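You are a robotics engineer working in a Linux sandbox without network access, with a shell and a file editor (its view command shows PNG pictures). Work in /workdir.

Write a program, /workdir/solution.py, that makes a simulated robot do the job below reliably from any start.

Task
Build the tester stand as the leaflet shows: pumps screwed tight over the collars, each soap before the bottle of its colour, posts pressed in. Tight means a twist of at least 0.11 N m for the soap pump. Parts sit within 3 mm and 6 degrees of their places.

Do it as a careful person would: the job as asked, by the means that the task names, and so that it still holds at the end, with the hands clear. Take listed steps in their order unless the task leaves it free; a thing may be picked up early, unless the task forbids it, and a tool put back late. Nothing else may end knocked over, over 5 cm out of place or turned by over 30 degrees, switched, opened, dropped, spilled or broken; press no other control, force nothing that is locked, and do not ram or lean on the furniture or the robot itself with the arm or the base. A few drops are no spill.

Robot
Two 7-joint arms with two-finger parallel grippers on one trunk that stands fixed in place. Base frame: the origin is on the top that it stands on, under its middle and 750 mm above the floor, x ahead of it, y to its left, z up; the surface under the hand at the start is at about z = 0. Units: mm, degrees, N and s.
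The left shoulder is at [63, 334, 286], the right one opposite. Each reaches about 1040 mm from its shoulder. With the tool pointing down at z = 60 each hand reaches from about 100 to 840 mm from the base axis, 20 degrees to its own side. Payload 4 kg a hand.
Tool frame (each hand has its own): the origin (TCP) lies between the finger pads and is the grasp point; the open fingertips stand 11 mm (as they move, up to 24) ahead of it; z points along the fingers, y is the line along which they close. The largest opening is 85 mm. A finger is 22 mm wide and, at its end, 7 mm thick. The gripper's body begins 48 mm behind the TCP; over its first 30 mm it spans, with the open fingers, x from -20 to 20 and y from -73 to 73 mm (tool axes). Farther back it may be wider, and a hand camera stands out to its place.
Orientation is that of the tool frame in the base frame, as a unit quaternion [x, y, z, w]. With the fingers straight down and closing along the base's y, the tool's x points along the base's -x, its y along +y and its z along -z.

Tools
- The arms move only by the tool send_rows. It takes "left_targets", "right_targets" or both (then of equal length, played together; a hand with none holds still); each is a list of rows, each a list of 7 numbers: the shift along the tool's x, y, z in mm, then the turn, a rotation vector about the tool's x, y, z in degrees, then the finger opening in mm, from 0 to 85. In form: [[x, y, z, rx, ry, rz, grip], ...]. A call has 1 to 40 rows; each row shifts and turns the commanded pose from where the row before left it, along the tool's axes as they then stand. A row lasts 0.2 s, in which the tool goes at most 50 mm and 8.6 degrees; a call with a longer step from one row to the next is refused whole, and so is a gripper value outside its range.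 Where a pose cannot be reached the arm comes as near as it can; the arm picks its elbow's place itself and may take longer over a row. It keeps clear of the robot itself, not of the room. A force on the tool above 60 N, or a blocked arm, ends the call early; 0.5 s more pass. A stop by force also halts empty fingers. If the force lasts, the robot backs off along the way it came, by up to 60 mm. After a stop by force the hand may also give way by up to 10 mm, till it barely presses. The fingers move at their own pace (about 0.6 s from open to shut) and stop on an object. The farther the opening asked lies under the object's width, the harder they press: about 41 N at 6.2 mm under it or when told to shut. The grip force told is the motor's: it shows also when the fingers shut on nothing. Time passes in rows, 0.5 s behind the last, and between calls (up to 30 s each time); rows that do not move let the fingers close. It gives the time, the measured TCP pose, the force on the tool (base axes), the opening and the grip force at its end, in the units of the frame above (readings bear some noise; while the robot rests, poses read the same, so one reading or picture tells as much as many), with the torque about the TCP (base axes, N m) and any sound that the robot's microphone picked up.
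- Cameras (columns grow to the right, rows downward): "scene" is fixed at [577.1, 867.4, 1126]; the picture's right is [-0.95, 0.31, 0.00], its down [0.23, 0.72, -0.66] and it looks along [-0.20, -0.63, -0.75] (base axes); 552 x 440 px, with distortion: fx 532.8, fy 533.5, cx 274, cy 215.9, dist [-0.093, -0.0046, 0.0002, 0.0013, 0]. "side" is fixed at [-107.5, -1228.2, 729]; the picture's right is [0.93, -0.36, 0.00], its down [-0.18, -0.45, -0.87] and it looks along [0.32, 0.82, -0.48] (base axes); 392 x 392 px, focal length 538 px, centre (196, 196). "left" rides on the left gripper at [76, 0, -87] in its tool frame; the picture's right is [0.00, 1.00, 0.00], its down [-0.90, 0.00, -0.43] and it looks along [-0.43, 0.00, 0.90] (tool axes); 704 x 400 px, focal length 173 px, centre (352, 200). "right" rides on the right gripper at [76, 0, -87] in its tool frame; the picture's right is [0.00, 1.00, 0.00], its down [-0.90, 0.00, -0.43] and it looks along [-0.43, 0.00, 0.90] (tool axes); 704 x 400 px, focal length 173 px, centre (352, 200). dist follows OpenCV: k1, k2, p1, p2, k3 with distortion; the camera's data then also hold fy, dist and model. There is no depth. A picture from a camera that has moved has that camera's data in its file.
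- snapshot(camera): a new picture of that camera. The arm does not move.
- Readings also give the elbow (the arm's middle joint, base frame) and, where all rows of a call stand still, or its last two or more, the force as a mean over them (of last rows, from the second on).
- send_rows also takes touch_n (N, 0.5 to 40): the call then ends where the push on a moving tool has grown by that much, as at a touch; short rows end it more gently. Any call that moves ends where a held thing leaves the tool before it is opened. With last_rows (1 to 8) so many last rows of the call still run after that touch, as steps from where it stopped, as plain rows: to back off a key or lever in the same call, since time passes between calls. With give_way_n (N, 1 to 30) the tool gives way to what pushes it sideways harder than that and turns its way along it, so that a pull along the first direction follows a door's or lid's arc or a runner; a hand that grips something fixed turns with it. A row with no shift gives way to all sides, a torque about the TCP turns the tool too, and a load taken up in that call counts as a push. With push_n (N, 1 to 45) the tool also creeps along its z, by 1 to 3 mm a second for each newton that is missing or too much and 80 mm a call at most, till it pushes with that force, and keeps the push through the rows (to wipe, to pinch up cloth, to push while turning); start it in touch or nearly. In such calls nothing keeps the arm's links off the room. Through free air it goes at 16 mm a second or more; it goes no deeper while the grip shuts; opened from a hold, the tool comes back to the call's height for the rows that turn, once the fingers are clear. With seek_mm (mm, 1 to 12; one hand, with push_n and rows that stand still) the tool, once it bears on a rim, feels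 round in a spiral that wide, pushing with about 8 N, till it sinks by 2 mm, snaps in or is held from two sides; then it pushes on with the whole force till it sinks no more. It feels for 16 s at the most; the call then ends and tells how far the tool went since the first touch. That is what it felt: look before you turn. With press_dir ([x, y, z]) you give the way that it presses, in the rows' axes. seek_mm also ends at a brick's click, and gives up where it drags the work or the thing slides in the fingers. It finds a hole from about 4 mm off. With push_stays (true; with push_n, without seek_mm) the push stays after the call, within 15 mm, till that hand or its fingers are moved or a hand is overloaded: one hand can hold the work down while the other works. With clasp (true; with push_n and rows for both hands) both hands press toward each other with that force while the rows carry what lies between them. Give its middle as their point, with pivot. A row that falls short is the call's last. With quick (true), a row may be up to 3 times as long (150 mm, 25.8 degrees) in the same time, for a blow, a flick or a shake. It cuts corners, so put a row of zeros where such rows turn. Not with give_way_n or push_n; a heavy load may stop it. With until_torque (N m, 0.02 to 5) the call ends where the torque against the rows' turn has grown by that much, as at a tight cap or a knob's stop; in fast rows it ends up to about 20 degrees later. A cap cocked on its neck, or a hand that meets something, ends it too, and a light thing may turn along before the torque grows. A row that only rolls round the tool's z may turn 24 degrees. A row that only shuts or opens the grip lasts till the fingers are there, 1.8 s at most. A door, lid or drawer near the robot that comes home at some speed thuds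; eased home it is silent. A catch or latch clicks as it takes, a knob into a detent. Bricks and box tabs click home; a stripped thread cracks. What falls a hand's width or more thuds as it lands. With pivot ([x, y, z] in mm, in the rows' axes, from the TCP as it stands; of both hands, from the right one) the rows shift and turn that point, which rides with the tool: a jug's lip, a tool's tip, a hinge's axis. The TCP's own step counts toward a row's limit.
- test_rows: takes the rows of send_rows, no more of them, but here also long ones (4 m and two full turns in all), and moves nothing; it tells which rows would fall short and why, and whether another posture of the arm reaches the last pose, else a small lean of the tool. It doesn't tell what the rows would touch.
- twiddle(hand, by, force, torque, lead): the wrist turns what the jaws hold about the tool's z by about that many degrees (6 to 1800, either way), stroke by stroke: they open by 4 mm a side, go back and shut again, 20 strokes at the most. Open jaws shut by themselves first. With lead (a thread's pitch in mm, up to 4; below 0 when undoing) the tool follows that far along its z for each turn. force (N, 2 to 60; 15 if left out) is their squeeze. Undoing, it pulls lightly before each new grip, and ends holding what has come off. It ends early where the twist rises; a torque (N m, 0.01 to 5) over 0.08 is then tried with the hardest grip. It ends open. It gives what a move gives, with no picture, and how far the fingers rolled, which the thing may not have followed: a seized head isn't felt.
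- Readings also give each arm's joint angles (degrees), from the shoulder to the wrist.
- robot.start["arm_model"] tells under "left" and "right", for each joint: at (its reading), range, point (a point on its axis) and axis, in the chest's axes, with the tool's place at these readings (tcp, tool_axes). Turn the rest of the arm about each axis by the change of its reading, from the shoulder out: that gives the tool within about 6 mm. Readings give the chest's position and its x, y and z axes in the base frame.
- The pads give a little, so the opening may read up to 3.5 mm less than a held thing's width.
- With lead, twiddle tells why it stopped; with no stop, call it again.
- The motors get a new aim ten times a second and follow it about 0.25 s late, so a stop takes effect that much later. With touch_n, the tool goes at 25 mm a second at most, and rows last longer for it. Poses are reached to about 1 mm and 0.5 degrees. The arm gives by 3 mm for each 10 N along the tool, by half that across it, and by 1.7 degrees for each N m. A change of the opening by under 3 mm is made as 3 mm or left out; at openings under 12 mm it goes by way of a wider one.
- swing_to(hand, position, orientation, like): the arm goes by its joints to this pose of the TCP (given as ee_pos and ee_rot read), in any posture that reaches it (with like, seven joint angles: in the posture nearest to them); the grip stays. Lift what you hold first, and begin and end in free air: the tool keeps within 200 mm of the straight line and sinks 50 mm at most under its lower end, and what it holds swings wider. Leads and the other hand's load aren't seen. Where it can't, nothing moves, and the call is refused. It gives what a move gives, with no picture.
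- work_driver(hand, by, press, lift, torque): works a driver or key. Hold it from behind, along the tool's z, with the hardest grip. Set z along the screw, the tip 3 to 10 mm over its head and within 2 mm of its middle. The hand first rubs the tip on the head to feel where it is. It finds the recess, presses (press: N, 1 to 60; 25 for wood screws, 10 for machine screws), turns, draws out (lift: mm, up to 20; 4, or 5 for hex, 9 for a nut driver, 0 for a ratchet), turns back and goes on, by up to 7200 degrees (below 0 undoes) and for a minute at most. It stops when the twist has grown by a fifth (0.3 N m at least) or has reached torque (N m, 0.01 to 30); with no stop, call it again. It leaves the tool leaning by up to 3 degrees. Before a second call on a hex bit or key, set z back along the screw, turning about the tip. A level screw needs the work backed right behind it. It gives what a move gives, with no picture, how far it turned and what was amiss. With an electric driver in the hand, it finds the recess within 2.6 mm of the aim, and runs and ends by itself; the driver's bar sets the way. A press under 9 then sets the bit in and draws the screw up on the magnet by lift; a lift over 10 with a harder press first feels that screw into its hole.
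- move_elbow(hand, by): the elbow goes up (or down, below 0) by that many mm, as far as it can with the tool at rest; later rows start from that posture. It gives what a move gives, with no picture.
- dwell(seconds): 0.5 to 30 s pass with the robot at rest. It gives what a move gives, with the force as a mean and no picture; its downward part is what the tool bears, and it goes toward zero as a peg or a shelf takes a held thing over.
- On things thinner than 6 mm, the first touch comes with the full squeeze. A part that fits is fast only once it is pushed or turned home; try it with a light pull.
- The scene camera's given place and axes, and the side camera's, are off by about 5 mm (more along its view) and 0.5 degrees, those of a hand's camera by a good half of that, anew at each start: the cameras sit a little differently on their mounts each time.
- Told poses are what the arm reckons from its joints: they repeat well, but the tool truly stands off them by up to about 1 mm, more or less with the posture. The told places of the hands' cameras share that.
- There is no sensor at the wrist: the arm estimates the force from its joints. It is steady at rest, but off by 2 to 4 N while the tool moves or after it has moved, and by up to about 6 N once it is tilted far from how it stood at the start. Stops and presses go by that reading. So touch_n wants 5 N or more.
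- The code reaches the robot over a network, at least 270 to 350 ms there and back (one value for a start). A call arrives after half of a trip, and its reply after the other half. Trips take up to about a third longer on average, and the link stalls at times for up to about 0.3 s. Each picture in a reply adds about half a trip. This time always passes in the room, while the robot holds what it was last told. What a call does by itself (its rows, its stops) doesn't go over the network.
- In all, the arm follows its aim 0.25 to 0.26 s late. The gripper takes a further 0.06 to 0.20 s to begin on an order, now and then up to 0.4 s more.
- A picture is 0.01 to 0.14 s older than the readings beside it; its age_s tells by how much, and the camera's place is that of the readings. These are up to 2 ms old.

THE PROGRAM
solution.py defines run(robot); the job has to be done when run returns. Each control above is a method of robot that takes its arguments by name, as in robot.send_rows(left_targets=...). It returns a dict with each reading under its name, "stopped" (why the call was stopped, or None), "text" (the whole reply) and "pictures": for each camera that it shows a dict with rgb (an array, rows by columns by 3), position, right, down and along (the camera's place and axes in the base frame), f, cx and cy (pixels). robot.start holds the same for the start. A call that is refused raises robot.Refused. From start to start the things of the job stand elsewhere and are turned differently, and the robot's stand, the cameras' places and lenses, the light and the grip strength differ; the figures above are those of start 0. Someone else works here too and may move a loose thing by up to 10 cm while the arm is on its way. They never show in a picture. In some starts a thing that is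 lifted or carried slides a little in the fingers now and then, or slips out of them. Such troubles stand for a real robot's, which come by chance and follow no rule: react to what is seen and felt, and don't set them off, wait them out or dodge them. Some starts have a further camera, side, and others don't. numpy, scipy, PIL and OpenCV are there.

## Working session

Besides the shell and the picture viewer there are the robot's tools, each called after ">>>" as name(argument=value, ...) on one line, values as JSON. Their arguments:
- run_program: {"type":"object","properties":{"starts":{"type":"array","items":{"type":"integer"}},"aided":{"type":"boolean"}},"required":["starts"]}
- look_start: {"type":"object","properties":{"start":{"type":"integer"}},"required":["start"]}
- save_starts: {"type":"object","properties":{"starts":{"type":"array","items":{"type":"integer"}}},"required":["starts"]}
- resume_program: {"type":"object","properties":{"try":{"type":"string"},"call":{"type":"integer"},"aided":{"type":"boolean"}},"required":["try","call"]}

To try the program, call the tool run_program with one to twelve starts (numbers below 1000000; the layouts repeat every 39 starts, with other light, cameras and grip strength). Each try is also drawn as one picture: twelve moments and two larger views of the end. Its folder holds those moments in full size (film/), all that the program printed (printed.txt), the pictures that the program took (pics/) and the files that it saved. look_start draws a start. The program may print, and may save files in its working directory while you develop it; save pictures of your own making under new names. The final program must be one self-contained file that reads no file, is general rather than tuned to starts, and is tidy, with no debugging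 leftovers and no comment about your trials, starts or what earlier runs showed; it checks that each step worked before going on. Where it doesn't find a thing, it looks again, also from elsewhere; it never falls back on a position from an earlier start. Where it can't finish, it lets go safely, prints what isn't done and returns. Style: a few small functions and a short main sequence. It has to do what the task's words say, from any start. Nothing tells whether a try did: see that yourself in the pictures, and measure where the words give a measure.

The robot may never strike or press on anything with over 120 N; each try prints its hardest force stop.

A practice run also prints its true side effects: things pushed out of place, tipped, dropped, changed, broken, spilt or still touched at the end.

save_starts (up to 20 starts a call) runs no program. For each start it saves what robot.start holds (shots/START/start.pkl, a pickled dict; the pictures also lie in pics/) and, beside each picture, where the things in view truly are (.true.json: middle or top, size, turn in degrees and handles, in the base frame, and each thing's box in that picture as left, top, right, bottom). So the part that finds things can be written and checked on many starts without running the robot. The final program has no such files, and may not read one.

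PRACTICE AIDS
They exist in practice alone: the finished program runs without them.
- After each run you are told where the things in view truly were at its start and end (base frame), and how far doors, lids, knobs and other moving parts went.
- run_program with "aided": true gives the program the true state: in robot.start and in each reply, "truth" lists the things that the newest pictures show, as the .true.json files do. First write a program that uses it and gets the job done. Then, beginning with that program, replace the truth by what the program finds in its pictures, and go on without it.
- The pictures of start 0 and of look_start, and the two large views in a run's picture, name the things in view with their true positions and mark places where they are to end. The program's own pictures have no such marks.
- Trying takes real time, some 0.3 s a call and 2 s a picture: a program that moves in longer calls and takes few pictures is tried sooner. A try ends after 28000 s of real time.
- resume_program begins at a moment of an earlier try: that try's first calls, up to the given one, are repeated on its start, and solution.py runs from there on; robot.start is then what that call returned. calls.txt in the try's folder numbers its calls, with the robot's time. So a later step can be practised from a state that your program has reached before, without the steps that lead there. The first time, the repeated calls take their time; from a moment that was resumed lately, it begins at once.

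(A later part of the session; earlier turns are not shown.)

View /workdir/view/a.png

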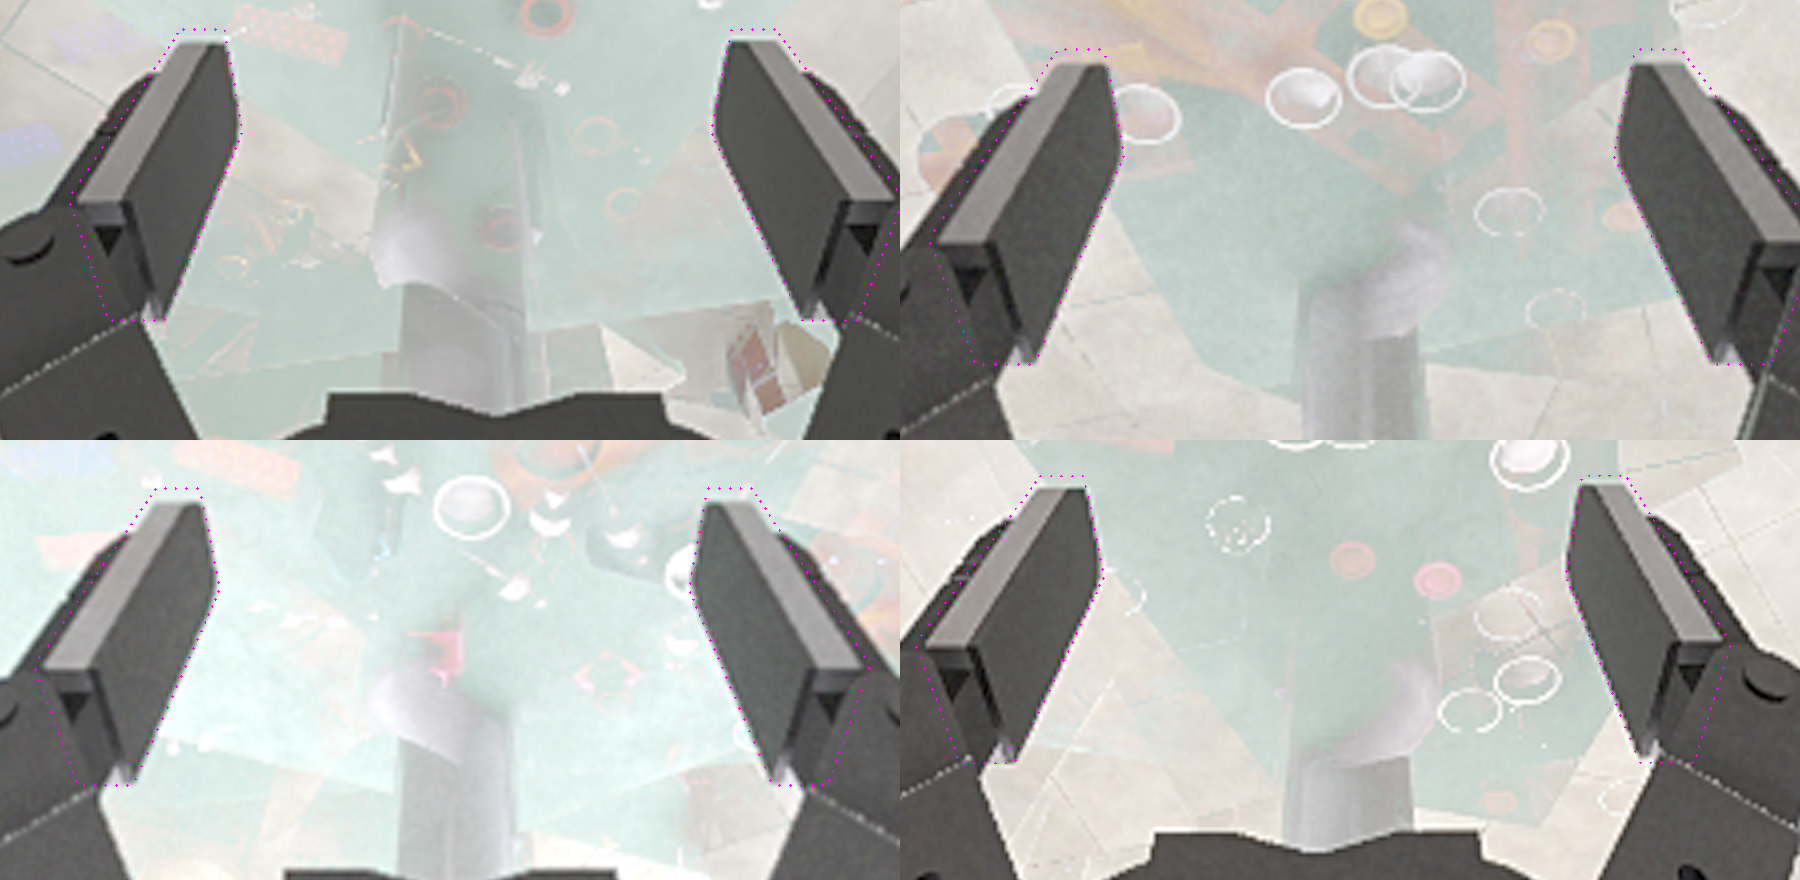

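```bash
cd /workdir; ls; cat build.sh; wc -l src/* dev/*.py
```

```text
__pycache__
build.sh
dev
pics
runs
shots
solution.py
src
start0
view
#!/bin/bash
# usage: build.sh [extra files...]  -> solution.py
cd /workdir; cat src/*.py "$@" > solution.py; python3 -m py_compile solution.py && wc -l solution.py
   50 src/a_head.py
  134 src/b_view.py
  118 src/c_things.py
  106 src/d_fit.py
  110 src/e_arm.py
   32 dev/base.py
   21 dev/common.py
   33 dev/dims.py
   12 dev/dims2.py
    7 dev/dims3.py
   33 dev/dims4.py
   18 dev/lay.py
    9 dev/leaf.py
   24 dev/lib.py
   19 dev/mont.py
   29 dev/ortho0.py
   11 dev/sh.py
   51 dev/survey0.py
    6 dev/t1.py
   17 dev/t2.py
   29 dev/t3.py
   13 dev/t4.py
   15 dev/t5.py
   24 dev/t6.py
   19 dev/tab.py
   35 dev/tab2.py
   19 dev/x1.py
   19 dev/xh.py
 1013 total
```

```bash
cd /workdir; cat src/a_head.py src/b_view.py src/c_things.py
```

```text
"""Builds the tester stand of the leaflet with two arms. Units: mm, degrees, N."""
import cv2
import numpy as np
from scipy.ndimage import gaussian_filter1d
from scipy.spatial.transform import Rotation

HANDS = ("left", "right")
UP = np.array([0.0, 0.0, 1.0])
FAR = 1e4


# ---------------------------------------------------------------- poses

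def pose(position=(0, 0, 0), yaw=0.0, pitch=0.0, roll=0.0):
    """A 4 x 4 pose; it turns about z, then about the new y, then about the new z."""
    T = np.eye(4)
    T[:3, :3] = Rotation.from_euler("ZYZ", [yaw, pitch, roll], degrees=True).as_matrix()
    T[:3, 3] = position
    return T


def shifted(T, shift):
    T = T.copy()
    T[..., :3, 3] += shift
    return T


def twist(x):
    """The pose for a shift x[:3] and a rotation vector x[3:]."""
    x = np.array(x, float)
    T = np.tile(np.eye(4), x.shape[:-1] + (1, 1))
    T[..., :3, :3] = Rotation.from_rotvec(x[..., 3:], degrees=True).as_matrix()
    T[..., :3, 3] = x[..., :3]
    return T


def apply(T, points):
    """The points moved by a pose, or by each of a stack of poses."""
    return points @ np.swapaxes(T[..., :3, :3], -1, -2) + (T[:3, 3] if T.ndim == 2 else T[:, None, :3, 3])


def heading(v):
    return np.degrees(np.arctan2(v[1], v[0]))


def wrap(angle, period=360.0):
    return (angle + period / 2) % period - period / 2


inv, norm = np.linalg.inv, np.linalg.norm


# ---------------------------------------------------------------- pictures

def log_colour(rgb, blur):
    """Per pixel log(G / R), log(G / B) and log(G)."""
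    L = np.log(cv2.GaussianBlur(rgb.astype("f4"), (0, 0), blur) + 4)
    return np.dstack([L[..., 1] - L[..., 0], L[..., 1] - L[..., 2], L[..., 1]])


def settle(colours, centre, radius):
    """The mode of the colours next to a guess of its hue."""
    for _ in range(5):
        near = colours[norm(colours[:, :2] - centre[:2], axis=1) < radius]
        if len(near) < 60:
            break
        centre = np.median(near, axis=0)
    return centre


def table_colour(rgb, known=None):
    """The green of the table, which serves as the white card of each picture."""
    colours = log_colour(rgb, 1.2)[::3, ::3].reshape(-1, 3)
    colours = colours[colours[:, 2] > 3.9]
    if known is None:
        grey = settle(colours, np.array([-0.02, 0.04, 5.0]), 0.07)
        known = grey + [0.16, 0.045, 0.0]
    return settle(colours, known, 0.05)


HUES = {  # hue, its tolerance, least saturation
    "wood": (113, 16, 0.22), "yellow": (101, 11, 0.3), "red": (178, 14, 0.3), "pink": (-161, 17, 0.13),
    "teal": (-1, 16, 0.3), "blue": (-48, 20, 0.25), "purple": (-105, 20, 0.2), "green": (76, 14, 0.25),
    "orange": (120, 14, 0.4),
}


def ramp(x, low, high):
    return np.clip((x - low) / (high - low), 0, 1)


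class View:
    """A picture with its camera; colours are told relative to the table's."""

    def __init__(self, data, table):
        self.rgb, self.table = data["rgb"], table
        self.scale = np.array([data["f"], data.get("fy", data["f"])])
        self.centre = np.array([data["cx"], data["cy"]]) - 0.5
        self.dist = data.get("dist")
        self.told = np.eye(4)
        self.told[:3] = np.array([data[k] for k in ("right", "down", "along", "position")]).T
        self.T = self.told
        self.colour = log_colour(self.rgb, 0.7) - table.astype("f4")
        self.shade = self.rgb.astype("f4") / np.float32(np.exp(table[2]))
        self.blind = np.pad(np.zeros(np.array(self.rgb.shape[:2]) - 8, "f4"), 4, constant_values=FAR)
        self.maps = {}

    def project(self, points):
        """Pixels and depths of points."""
        p = (points - self.T[:3, 3]) @ self.T[:3, :3]
        xy = p[..., :2] / np.maximum(p[..., 2:], 1.0)
        if self.dist is not None:
            r = np.minimum((xy ** 2).sum(-1, keepdims=True), 1.0)
            xy = xy * (1 + self.dist[0] * r + self.dist[1] * r * r)
        return xy * self.scale + self.centre, p[..., 2]

    def paint(self, image, corners, value):
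        """Fills what a convex body covers in the picture."""
        depth = (corners - self.T[:3, 3]) @ self.T[:3, 2] - 10
        front, back = corners[depth > 0, None], corners[depth <= 0]
        if len(front):
            share = depth[depth > 0, None] / (depth[depth > 0, None] - depth[depth <= 0])
            cut = (front + share[..., None] * (back - front)).reshape(-1, 3)
            uv = self.project(np.vstack([front[:, 0], cut]))[0]
            cv2.fillConvexPoly(image, cv2.convexHull(np.int32(uv * 8)), float(value), shift=3)

    def cover(self, things):
        """Per pixel, the height below which one of the things, or the gripper, may hide a point."""
        image = np.full(self.blind.shape, -FAR, "f4")
        bodies = [apply(thing.T, solid.corners) for thing in things for solid in thing.solids]
        for top, i in sorted((body[:, 2].max(), i) for i, body in enumerate(bodies)):
            self.paint(image, bodies[i], top)
        return np.where(self.blind > 0, self.blind, cv2.dilate(image, np.ones((3, 3))))

    def likeness(self, colour):
        """Per pixel, from 0 to 1, how well it has this colour."""
        if colour not in self.maps:
            a, b, light = self.colour[..., 0] + 0.14, self.colour[..., 1] + 0.05, self.colour[..., 2]
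            saturation = np.hypot(a, b)
            if colour in HUES:
                hue, tolerance, least = HUES[colour]
                off = np.abs(wrap(np.degrees(np.arctan2(b, a)) - hue))
                like = ramp(off, 1.3 * tolerance, 0.7 * tolerance) * ramp(saturation, 0.7 * least, 1.1 * least)
                like *= ramp(light, -2.0, -1.6)
            elif colour == "white":
                like = ramp(a, 0.1, 0.05) * ramp(saturation, 0.16, 0.11) * ramp(light, -0.9, -0.5)
            elif colour == "steel":
                like = ramp(a, 0.1, 0.05) * ramp(saturation, 0.2, 0.13)
            elif colour == "dark":
                like = ramp(light, -0.15, -0.35)
            elif colour == "black":
                like = ramp(light, -0.6, -1.0) * ramp(saturation, 0.32, 0.22)
            else:
                like = ramp(light, -0.3, -0.6) * ramp(b, -0.15, -0.08) * ramp(saturation, 0.5, 0.4)
            self.maps[colour] = like.astype("f4")
        return self.maps[colour]

    def table_mask(self):
        c = cv2.GaussianBlur(self.colour, (0, 0), 1.0)
        mask = (np.hypot(c[..., 0], c[..., 1]) < 0.065) & (c[..., 2] > -1.0)
        return mask.astype("u1")


def read(image, uv, blend=cv2.INTER_LINEAR):
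    """The image's values at a 2-d array of pixel places."""
    return cv2.remap(image, uv.astype("f4"), None, blend, borderMode=cv2.BORDER_REPLICATE)


def find_table(views):
    """The table's frame: the origin in its right corner at the wall, x into the wall."""
    grid = np.dstack([*np.mgrid[-600:1200:5.0, -1200:1200:5.0], np.zeros((360, 480))])
    seen = np.zeros(grid.shape[:2], "u1")
    for view in views:
        mask = cv2.morphologyEx(view.table_mask(), cv2.MORPH_OPEN, np.ones((5, 5)))
        seen |= read(mask * (view.blind == 0), view.project(grid)[0])
    _, labels, stats, _ = cv2.connectedComponentsWithStats(cv2.dilate(seen, np.ones((5, 5))))
    points = grid[(seen > 0) & (stats[labels, 4] > 1500)]

    def limits(yaw):
        return np.percentile(apply(pose(yaw=-yaw), points[::3]), [0.1, 99.9], axis=0)

    yaw = min(np.arange(-80, 80, 0.5), key=lambda a: np.ptp(limits(a)[:, 0]))
    low, high = limits(yaw)
    return pose(yaw=yaw) @ pose([high[0], low[1], 0])


# ---------------------------------------------------------------- shapes

def circle(radius, z, x=0.0, y=0.0, n=28):
    a = np.linspace(0, 2 * np.pi, n, endpoint=False)
    return np.c_[x + radius * np.cos(a), y + radius * np.sin(a), np.full(n, z)]


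def rectangle(half_x, half_y, z, x=0.0, y=0.0):
    return np.array([[1, 1, 0], [-1, 1, 0], [-1, -1, 0], [1, -1, 0]]) * [half_x, half_y, 0] + [x, y, z]


def spread(a, b, spacing):
    """Arrays from a to b, both included, whose points lie at most that far apart."""
    return np.linspace(a, b, int(np.max(norm(b - a, axis=-1)) / spacing) + 2)


def mantle(low, high, spacing):
    """Points on the sides between two closed lines."""
    sides = zip(low, np.roll(low, -1, 0), high, np.roll(high, -1, 0))
    return np.vstack([np.vstack(spread(*spread(np.array([a, c]), np.array([b, d]), spacing)[:-1].swapaxes(0, 1), spacing))
                      for a, b, c, d in sides])


class Solid:
    """An upright box, or a cylinder where no half_y is given; bevel rounds its edges in pictures."""

    def __init__(self, z0, z1, half_x, half_y=None, x=0.0, y=0.0, bevel=0.0):
        self.round = half_y is None
        self.centre = np.array([x, y, (z0 + z1) / 2])
        self.half = np.array([half_x, half_y or half_x, (z1 - z0) / 2])

        def ring(z, cut=0.0, n=28):
            if self.round:
                return circle(half_x - cut, z, x, y, n)
            return np.vstack([rectangle(half_x - cut - bevel * k, half_y - cut - bevel * (1 - k), z, x, y)
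                              for k in ((0, 1) if bevel and n > 10 else (0,))])

        levels = [(z0, bevel), (z1, bevel)] + [(z0 + bevel, 0), (z1 - bevel, 0)] * (bevel > 0)
        self.corners = np.vstack([ring(z, cut) for z, cut in levels])
        self.skin = mantle(ring(z0, n=10), ring(z1, n=10), max(10, self.half.max() / 8))

    def distance(self, points):
        p = np.abs(points - self.centre)
        if self.round:
            q = np.stack([np.hypot(p[..., 0], p[..., 1]), p[..., 2]], -1) - self.half[1:]
        else:
            q = p - self.half
        return norm(np.maximum(q, 0), axis=-1) + np.minimum(q.max(-1), 0)


SHAPES = {
    "base": [Solid(0, 20, 155, 102), Solid(0, 36, 155, 58.5, y=43.5)],
    "bottle": [Solid(0, 70, 20, 20, bevel=2), Solid(70, 92, 10.8)],
    "collar": [Solid(0, 10, 19, bevel=0.5)],
    "pump": [Solid(0, 17, 14.4, bevel=0.7), Solid(17, 30, 4.2), Solid(30, 40.5, 10, bevel=0.8),
             Solid(32, 37, 7.5, 3.3, x=16), Solid(-18.5, 0, 5.6, bevel=0.8), Solid(-71.5, -18, 2.3)],
    "dish": [Solid(0, 18, 27.6, bevel=1)],
    "soap": [Solid(0, 22, 19.5, bevel=2.5)],
    "holder": [Solid(52, 58, 20), Solid(58, 74, 13), Solid(0, 52, 20)],
    "post": [Solid(0, 118, 10, 7), Solid(118, 140, 13, 8)],
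    "sign": [Solid(0, 62, 125, 1.5)],
    "foot": [Solid(0, 5, 40, 20), Solid(0, 24, 40, 8)],
    "rack": [Solid(80, 86, 132, 22), Solid(0, 4, 132, 22), Solid(0, 86, 2, 22, x=130), Solid(0, 86, 2, 22, x=-130)],
    "leaflet": [Solid(0, 297, 210, 1)],
    "carton": [Solid(0, 85, 30, 15)],
}
RIMS = {
    "base": [rectangle(20.7, 20.7, 34.4, x, 19) for x in (-106, -34, 38)]
    + [rectangle(11.4, 8.4, 34.4, x, 79) for x in (-100, 100)]
    + [circle(20.7, 34.6, 112, 19), rectangle(32.8, 19.8, 20.2, 113, -61)],
    "bottle": [circle(8.2, 92)],
    "collar": [circle(11.9, 10)],
}


class Thing:
    def __init__(self, kind, T, colour=None, solids=None):
        self.kind, self.T, self.colour = kind, T, colour
        self.solids = solids or SHAPES[kind]
        self.corners = np.vstack([solid.corners for solid in self.solids])
        self.skin = np.vstack([solid.skin for solid in self.solids])
        self.middle = (self.corners.min(0) + self.corners.max(0)) / 2
        self.radius = norm(self.corners - self.middle, axis=1).max()

    def __repr__(self):
        return f"{self.colour} {self.kind}"

    @property
    def centre(self):
        return apply(self.T, self.middle)

    def distance(self, points):
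        local = apply(inv(self.T), points)
        return np.min([solid.distance(local) for solid in self.solids], axis=0)


def fingertip(opening):
    """How far the fingertips stand ahead of the TCP."""
    return 24.3 - 57.15 * (1 - np.cos(np.arcsin((opening / 2 - 5) / 57.15)))


def gripper_parts(opening):
    """The gripper's convex parts in the tool frame, each as its two end faces; the fingers come first."""
    half, tip, knee = opening / 2, fingertip(opening), -60 - 0.3 * opening

    def face(z, inner, outer, half_x):
        return rectangle(half_x, (outer - inner) / 2, z, 0, (outer + inner) / 2)

    faces = [face(tip, half, half + 7.5, 11), face(tip - 37, half, half + 17, 11.5),
             face(tip - 46, half - 1, half + 33, 16), face(knee, 8, 66 + 0.12 * opening, 20), face(-98, 0, 70, 20)]
    sides = [np.array(pair) * [1, side, 1] for pair in zip(faces, faces[1:]) for side in (1, -1)]
    return sides + [np.array(pair) for pair in [
        (rectangle(20, 19, -48), rectangle(30, 43, -85)), (circle(40, -90, n=10), circle(40, -150, n=10)),
        (rectangle(14, 19, -81, -43), rectangle(14, 19, -128, -43)),
        (rectangle(18, 20, -87, 79), rectangle(30, 20, -125, 68)),
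        (rectangle(22, 48, -128, 60), rectangle(22, 48, -170, 60))]]
```

```bash
cd /workdir; cat src/d_fit.py src/e_arm.py; cat dev/lib.py dev/common.py dev/sh.py
```

```text
# ---------------------------------------------------------------- fitting shapes to edges

def along_loop(view, T, loop):
    """Points every few pixels along a closed line, with its outward normals in the picture."""
    uv, depth = view.project(apply(T, loop))
    if depth.min() < 15:
        return np.zeros((0, 3)), np.zeros((0, 2))
    step = np.roll(uv, -1, 0) - uv
    length = norm(step, axis=1) + 1e-9
    turn = np.sign((uv[:, 0] * step[:, 1] - uv[:, 1] * step[:, 0]).sum())
    ends = np.cumsum(length)
    at = np.arange(0.7, ends[-1], np.clip(ends[-1] / 70, 2.0, 7.0))
    i = np.searchsorted(ends, at)
    rest = ((ends[i] - at) / length[i])[:, None]
    points = rest * loop[i] + (1 - rest) * np.roll(loop, -1, 0)[i]
    return points, turn * step[i, ::-1] * [1, -1] / length[i, None]


def outline(thing, view, cover):
    """The visible silhouette and rims: points in the thing's frame, normals, and which are rims."""
    shape = np.zeros(cover.shape, "u1")
    lines = []
    for solid in thing.solids:
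        corners = apply(thing.T, solid.corners)
        view.paint(shape, corners, 1)
        hull = cv2.convexHull(view.project(corners)[0].astype("f4"), returnPoints=False)[:, 0]
        lines.append((*along_loop(view, thing.T, solid.corners[hull]), False))
    eye = apply(inv(thing.T), view.T[:3, 3])
    lines += [(*along_loop(view, thing.T, rim), True) for rim in RIMS.get(thing.kind, []) if eye[2] > rim[0, 2] + 20]
    points = np.vstack([line[0] for line in lines] + [np.zeros((1, 3))])
    normals = np.vstack([line[1] for line in lines] + [np.zeros((1, 2))])
    rim = np.concatenate([np.full(len(line[0]), line[2]) for line in lines] + [[False]])
    world = apply(thing.T, points)
    uv = view.project(world)[0][None]
    keep = normals.any(1) & (rim | (read(shape, uv + 2 * normals)[0] == 0))
    keep &= read(cover, uv, cv2.INTER_NEAREST)[0] < world[:, 2] + 1
    return points[keep], normals[keep], rim[keep]


def find_edges(thing, view, cover, reach):
    """The outline's points and normals, and for each the pixel and strength of the edge next to it."""
    points, normals, rim = outline(thing, view, cover)
    if len(points) < 4:
        return points[:0], normals[:0], normals[:0], np.zeros(0)
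    uv = view.project(apply(thing.T, points))[0]
    s = np.arange(-reach - 3, reach + 3.1, 0.5)
    lines = uv[:, None] + s[:, None] * normals[:, None]
    side = (normals[:, ::-1] * [1, -1])[:, None]
    profile = sum(read(view.shade, lines + k * side) for k in (-0.8, 0, 0.8)) / 3
    slope = gaussian_filter1d(profile, 1.5, axis=1, order=1)
    own = read(view.likeness(thing.colour), lines)
    leaves = np.clip(np.roll(own, 4, 1) - np.roll(own, -4, 1), 0, 1)
    strength = norm(slope, axis=2)
    fitting = np.where(rim[:, None], slope.sum(2) > 0, leaves)
    peak = (strength >= np.roll(strength, 1, 1)) & (strength > np.roll(strength, -1, 1)) & (np.abs(s) <= reach)
    score = peak * np.sqrt(strength) * (0.05 + fitting) * np.exp(-0.5 * (s / reach) ** 2)
    row, best = np.arange(len(uv)), score.argmax(1).clip(1, len(s) - 2)
    a, b, c = (strength[row, best + k] for k in (-1, 0, 1))
    offset = s[best] + 0.25 * np.clip((c - a) / (2 * b - a - c + 1e-9), -1, 1)
    weight = np.minimum(b / 0.025, 1) * np.minimum(0.1 + 2 * fitting[row, best], 1) * (score[row, best] > 0)
    return points, normals, uv + offset[:, None] * normals, weight


def align(sights, place, sigma, reaches):
    """Finds the values x for place(x) at which the (thing, view, cover) sights show their edges best.

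    sigma tells how far each value may be off. Returns the share of the outline that was matched.
    """
    sigma = np.array(sigma, float)
    x = np.zeros(len(sigma))
    for reach in reaches:
        place(x * sigma)
        edges = [(t, v, *find_edges(t, v, cover, reach)) for t, v, cover in sights]
        weight = np.concatenate([e[5] for e in edges] + [[]])
        if len(weight) < 10:
            return 0.0

        def miss(y):
            place(y * sigma)
            return np.concatenate([((v.project(apply(t.T, points))[0] - found) * normals).sum(1)
                                   for t, v, points, normals, found, _ in edges])

        start = miss(x)
        J = np.array([(miss(x + 1e-3 * e) - start) / 1e-3 if wide else 0 * start
                      for e, wide in zip(np.eye(len(x)), sigma)]).T
        step, left = 0 * x, start
        for tolerance in np.geomspace(reach, max(reach / 5, 0.5), 6):
            w = weight / (1 + (left / tolerance) ** 2) ** 2
            step = -np.linalg.solve(J.T @ (J * w[:, None]) + np.eye(len(x)), J.T @ (w * start) + x)
            left = start + J @ step
        x = x + step
    place(x * sigma)
    return float(np.mean(weight * (np.abs(left) < 1.0)))


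def refine(thing, covers, sigma, reaches=(6, 4, 2, 2), frame=None):
    """Moves the thing onto its edges; sigma is for shifts and turns in the given frame."""
    frame = pose(thing.centre) if frame is None else frame
    local = inv(frame) @ thing.T

    def place(x):
        thing.T = frame @ twist(x) @ local

    return align([(thing, view, cover) for view, cover in covers.items()], place, sigma, reaches)


# ---------------------------------------------------------------- the arms

UPPER_ARM, FOREARM, HAND_LENGTH = 420.8, 314.3, 309.3
DOWN = np.diag([1.0, -1.0, -1.0, 1.0])
CAMERA = np.array([76.0, 0.0, -87.0])


def tool(position, yaw, tilt=0.0):
    """The tool pointing down with its camera toward yaw; tilt leans its back end toward the camera's side."""
    return pose(position, yaw, tilt) @ DOWN


def line(A, B, step=45.0, turn=8.0):
    """Poses on the straight way from A to B, without A."""
    spin = Rotation.from_matrix(A[:3, :3].T @ B[:3, :3]).as_rotvec(degrees=True)
    shift = B[:3, 3] - A[:3, 3]
    n = int(max(norm(shift) / step, norm(spin) / turn)) + 1
    return [shifted(A @ twist(np.r_[0, 0, 0, spin * k / n]), shift * k / n) for k in range(1, n + 1)]


class Arm:
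    def __init__(self, robot, hand):
        self.robot, self.hand, self.reading = robot, hand, robot.start
        self.shoulder = np.array([*robot.start["arm_model"][hand]["point"][0][:2], robot.start["chest position"][2]])
        self.T, self.opening = self.measured, 85.0

    def told(self, name):
        return np.array(self.reading[f"{self.hand}_{name}"])

    @property
    def measured(self):
        T = pose(self.told("ee_pos"))
        T[:3, :3] = Rotation.from_quat(self.told("ee_rot")).as_matrix()
        return T

    def posture(self, T):
        """For poses of the tool, with the elbow up: the joint angles, the elbow and the wrist."""
        wrist = T[..., :3, 3] - HAND_LENGTH * T[..., :3, 2]
        d = wrist - self.shoulder
        span, turn = norm(d, axis=-1), np.arctan2(d[..., 1], d[..., 0])
        bend = np.arccos(np.clip((span ** 2 - UPPER_ARM ** 2 - FOREARM ** 2) / (2 * UPPER_ARM * FOREARM), -1, 1))
        lean = np.arccos(d[..., 2] / span) - np.arctan2(FOREARM * np.sin(bend), UPPER_ARM + FOREARM * np.cos(bend))
        elbow = self.shoulder + UPPER_ARM * np.stack(
            [np.sin(lean) * np.cos(turn), np.sin(lean) * np.sin(turn), np.cos(lean)], -1)
        forearm = Rotation.from_euler("ZY", np.stack([turn, lean + bend], -1)).as_matrix()
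        R = np.swapaxes(forearm, -1, -2) @ T[..., :3, :3]
        swivel, nod = np.arctan2(R[..., 1, 2], R[..., 0, 2]), np.arccos(np.clip(R[..., 2, 2], -1, 1))
        spin = np.arctan2(R[..., 0, 1] - R[..., 1, 0], -R[..., 0, 0] - R[..., 1, 1])
        side = 1 if self.hand == "left" else -1
        joints = [-side * turn, lean, 0 * turn, bend, side * swivel, nod, side * (spin - swivel)]
        return np.degrees(np.stack(joints, -1)), elbow, wrist

    def ease(self, T):
        """How many degrees the joints stay off their limits; below 0 the pose is out of reach."""
        q = self.posture(T)[0]
        return np.minimum([150, 120, 1e3, 143, 115, 113, 168] - np.abs(q), q - [-1e3, -1e3, -1e3, 18, -1e3, 7, -1e3]).min(-1)

    def rows(self, path):
        steps = [inv(A) @ B for A, B in zip([self.T] + path, path)]
        return [[*S[:3, 3].tolist(), *Rotation.from_matrix(S[:3, :3]).as_rotvec(degrees=True).tolist(),
                 float(self.opening)] for S in steps]

    def follow(self, path, **options):
        """Sends the tool along the poses; tells whether it got to the end unstopped."""
        for first in range(0, len(path), 40):
            part = path[first:first + 40]
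            self.reading = self.robot.send_rows(**{self.hand + "_targets": self.rows(part)}, **options)
            short = norm(self.measured[:3, 3] - part[-1][:3, 3]) > 4
            self.T = self.measured if short or self.reading["stopped"] or "push_n" in options else part[-1]
            if self.reading["stopped"] or short and "push_n" not in options:
                return False
        return True

    def move(self, T, step=45.0, **options):
        return self.follow(line(self.T, T, step), **options)

    def grip(self, opening):
        self.opening = np.clip(opening, 0, 85)
        self.follow([self.T])
        return float(self.told("width"))

    def swing(self, T):
        self.reading = self.robot.swing_to(
            hand=self.hand, position=T[:3, 3].tolist(), like=self.posture(T)[0].tolist(),
            orientation=Rotation.from_matrix(T[:3, :3]).as_quat().tolist())
        self.T = self.measured if self.reading["stopped"] else T

    def polar(self, T):
        """The wrist's bearing and distance from the shoulder, the tool's height, its lean and its spin."""
        d = T[:3, 3] - HAND_LENGTH * T[:3, 2] - self.shoulder
        R = (pose(yaw=-heading(d)) @ T @ DOWN)[:3, :3]
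        spin = heading([R[0, 0] + R[1, 1], R[1, 0] - R[0, 1]])
        lean = Rotation.from_matrix(R @ pose(yaw=-spin)[:3, :3]).as_rotvec(degrees=True)
        return np.array([heading(d), norm(d[:2]), T[2, 3], lean[0], lean[1], spin])

    def from_polar(self, bearing, distance, height, lean_x, lean_y, spin):
        T = pose(yaw=bearing) @ twist([distance, 0, 0, lean_x, lean_y, 0]) @ pose(yaw=spin) @ DOWN
        T[:3, 3] += self.shoulder + HAND_LENGTH * T[:3, 2]
        T[2, 3] = height
        return T

    def arc(self, A, B):
        """Poses from A to B round the shoulder, without A."""
        a, b = self.polar(A), self.polar(B)
        d = b - a
        length = norm([np.radians(d[0]) * max(a[1], b[1]), d[1], d[2]]) + np.radians(norm(d[3:5])) * HAND_LENGTH
        n = int(max(length / 42, (abs(d[0] + d[5]) + norm(d[3:5])) / 7.5, abs(d[0]) / 7.5)) + 1
        return [self.from_polar(*(a + d * k / n)) for k in range(1, n + 1)]
import sys,pickle,time; sys.path.insert(0,'/workdir/dev')
from common import *
for f in sorted(glob.glob('/workdir/src/*.py')): exec(compile(open(f).read(),f,'exec'))
np.set_printoptions(precision=2,suppress=True,linewidth=170)
MOUNT=np.eye(4); _a=np.radians(25.46); MOUNT[:3]=np.array([[0,1,0],[-np.cos(_a),0,-np.sin(_a)],[-np.sin(_a),0,np.cos(_a)],[76,0,-87]]).T
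def hv(c,w=85,known=np.array([.13,.06,5.]),D=np.eye(4)):
    v=View(c,table_colour(c['rgb'],known)); v.tool=v.told@inv(MOUNT); v.cam=c['cam']; v.name=c['name']; v.opening=w
    v.T=v.told@D
    m=np.zeros(v.blind.shape,'u1')
    for p in gripper_parts(w)[:-2]: v.paint(m,apply(v.tool,p.reshape(-1,3)),1)
    v.grip=m; v.edge=v.blind.copy(); v.blind[cv2.dilate(m,np.ones((5,5)))>0]=FAR
    return v
def show(v,things,S=4,crop=300,others=(),cover=None,centre=None,gamma=1):
    im=cv2.resize(v.rgb,None,fx=S,fy=S,interpolation=cv2.INTER_CUBIC); allp=[]
    if gamma!=1: im=(255*(im/255.)**gamma).astype('u1')
    for t in things:
        P,N,rim=outline(t,v,v.cover([o for o in others if o is not t]) if cover is None else cover)
        uv=v.project(apply(t.T,P))[0]; allp+=list(uv)
        for p in uv: cv2.circle(im,tuple(np.int32((p+.5)*S*8-4)),7,(255,0,255) if t.colour not in('pink','red') else (0,0,255),-1,shift=3)
    if crop:
        c=((np.min(allp,0)+np.max(allp,0))/2 if allp else v.project(things[0].centre)[0])*S if centre is None else np.array(centre)*S
        h=crop//2; x,y=int(np.clip(c[0],h,im.shape[1]-h)),int(np.clip(c[1],h,im.shape[0]-h)); im=im[y-h:y+h,x-h:x+h].copy()
    cv2.putText(im,getattr(v,'name',''),(2,12),0,.45,(255,0,0),1)
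    return im
import cv2,numpy as np,json,glob,pickle
def load(run, pat='*'):
    out=[]
    for f in sorted(glob.glob(f'/workdir/runs/{run}/pics/{pat}.png')):
        c=json.load(open(f[:-3]+'json')); c['rgb']=cv2.imread(f)[...,::-1].copy(); c['name']=f.split('/')[-1][:-4]; c['cam']=c['name'].split('_')[1]; out.append(c)
    return out
def truth(s): return json.load(open(f'/workdir/shots/{s%39}/pics/000_scene.true.json'))['things']
def tile(ims,cols,out):
    h=max(i.shape[0] for i in ims); w=max(i.shape[1] for i in ims); rows=(len(ims)+cols-1)//cols
    M=np.zeros((rows*h,cols*w,3),np.uint8)
    for k,i in enumerate(ims): M[k//cols*h:k//cols*h+i.shape[0],k%cols*w:k%cols*w+i.shape[1]]=i
    cv2.imwrite(out,M[...,::-1])
def draw(v,things,others=(),S=4,crop=None,edges=False,G=None):
    im=cv2.resize(v.rgb,None,fx=S,fy=S,interpolation=cv2.INTER_CUBIC); allp=[]
    for t in things:
        P,N,rim=G['outline'](t,v,others)
        uv=v.project(G['apply'](t.T,P))[0]; allp+=list(uv)
        for p in uv: cv2.circle(im,tuple(np.int32((p+.5)*S*8-4)),8,(255,0,255) if t.colour not in('pink','red') else (0,0,255),-1,shift=3)
    if crop and allp:
        c=(np.min(allp,0)+np.max(allp,0))/2*S; h=crop//2; x,y=int(np.clip(c[0],h,im.shape[1]-h)),int(np.clip(c[1],h,im.shape[0]-h)); im=im[y-h:y+h,x-h:x+h]
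    return im.copy()
import sys; sys.path.insert(0,'dev')
from common import *
# usage: sh.py run first last [cols] [scale] [x0 x1 y0 y1]
a=sys.argv; cs=[c for c in load(a[1]) if not c['name'].startswith('000')]
print([c['name'] for c in cs])
cs=cs[int(a[2]):int(a[3]) or None]; cols=int(a[4]) if len(a)>4 else 3; S=float(a[5]) if len(a)>5 else 1.5
x0,x1,y0,y1=map(int,a[6:10]) if len(a)>9 else (192,512,50,310)
ims=[]
for c in cs:
    im=cv2.resize(c['rgb'][y0:y1,x0:x1],None,fx=S,fy=S,interpolation=cv2.INTER_CUBIC); cv2.putText(im,c['name'],(3,14),0,.5,(255,0,0),1); ims.append(im)
tile(ims,cols,'view/a.png')
```

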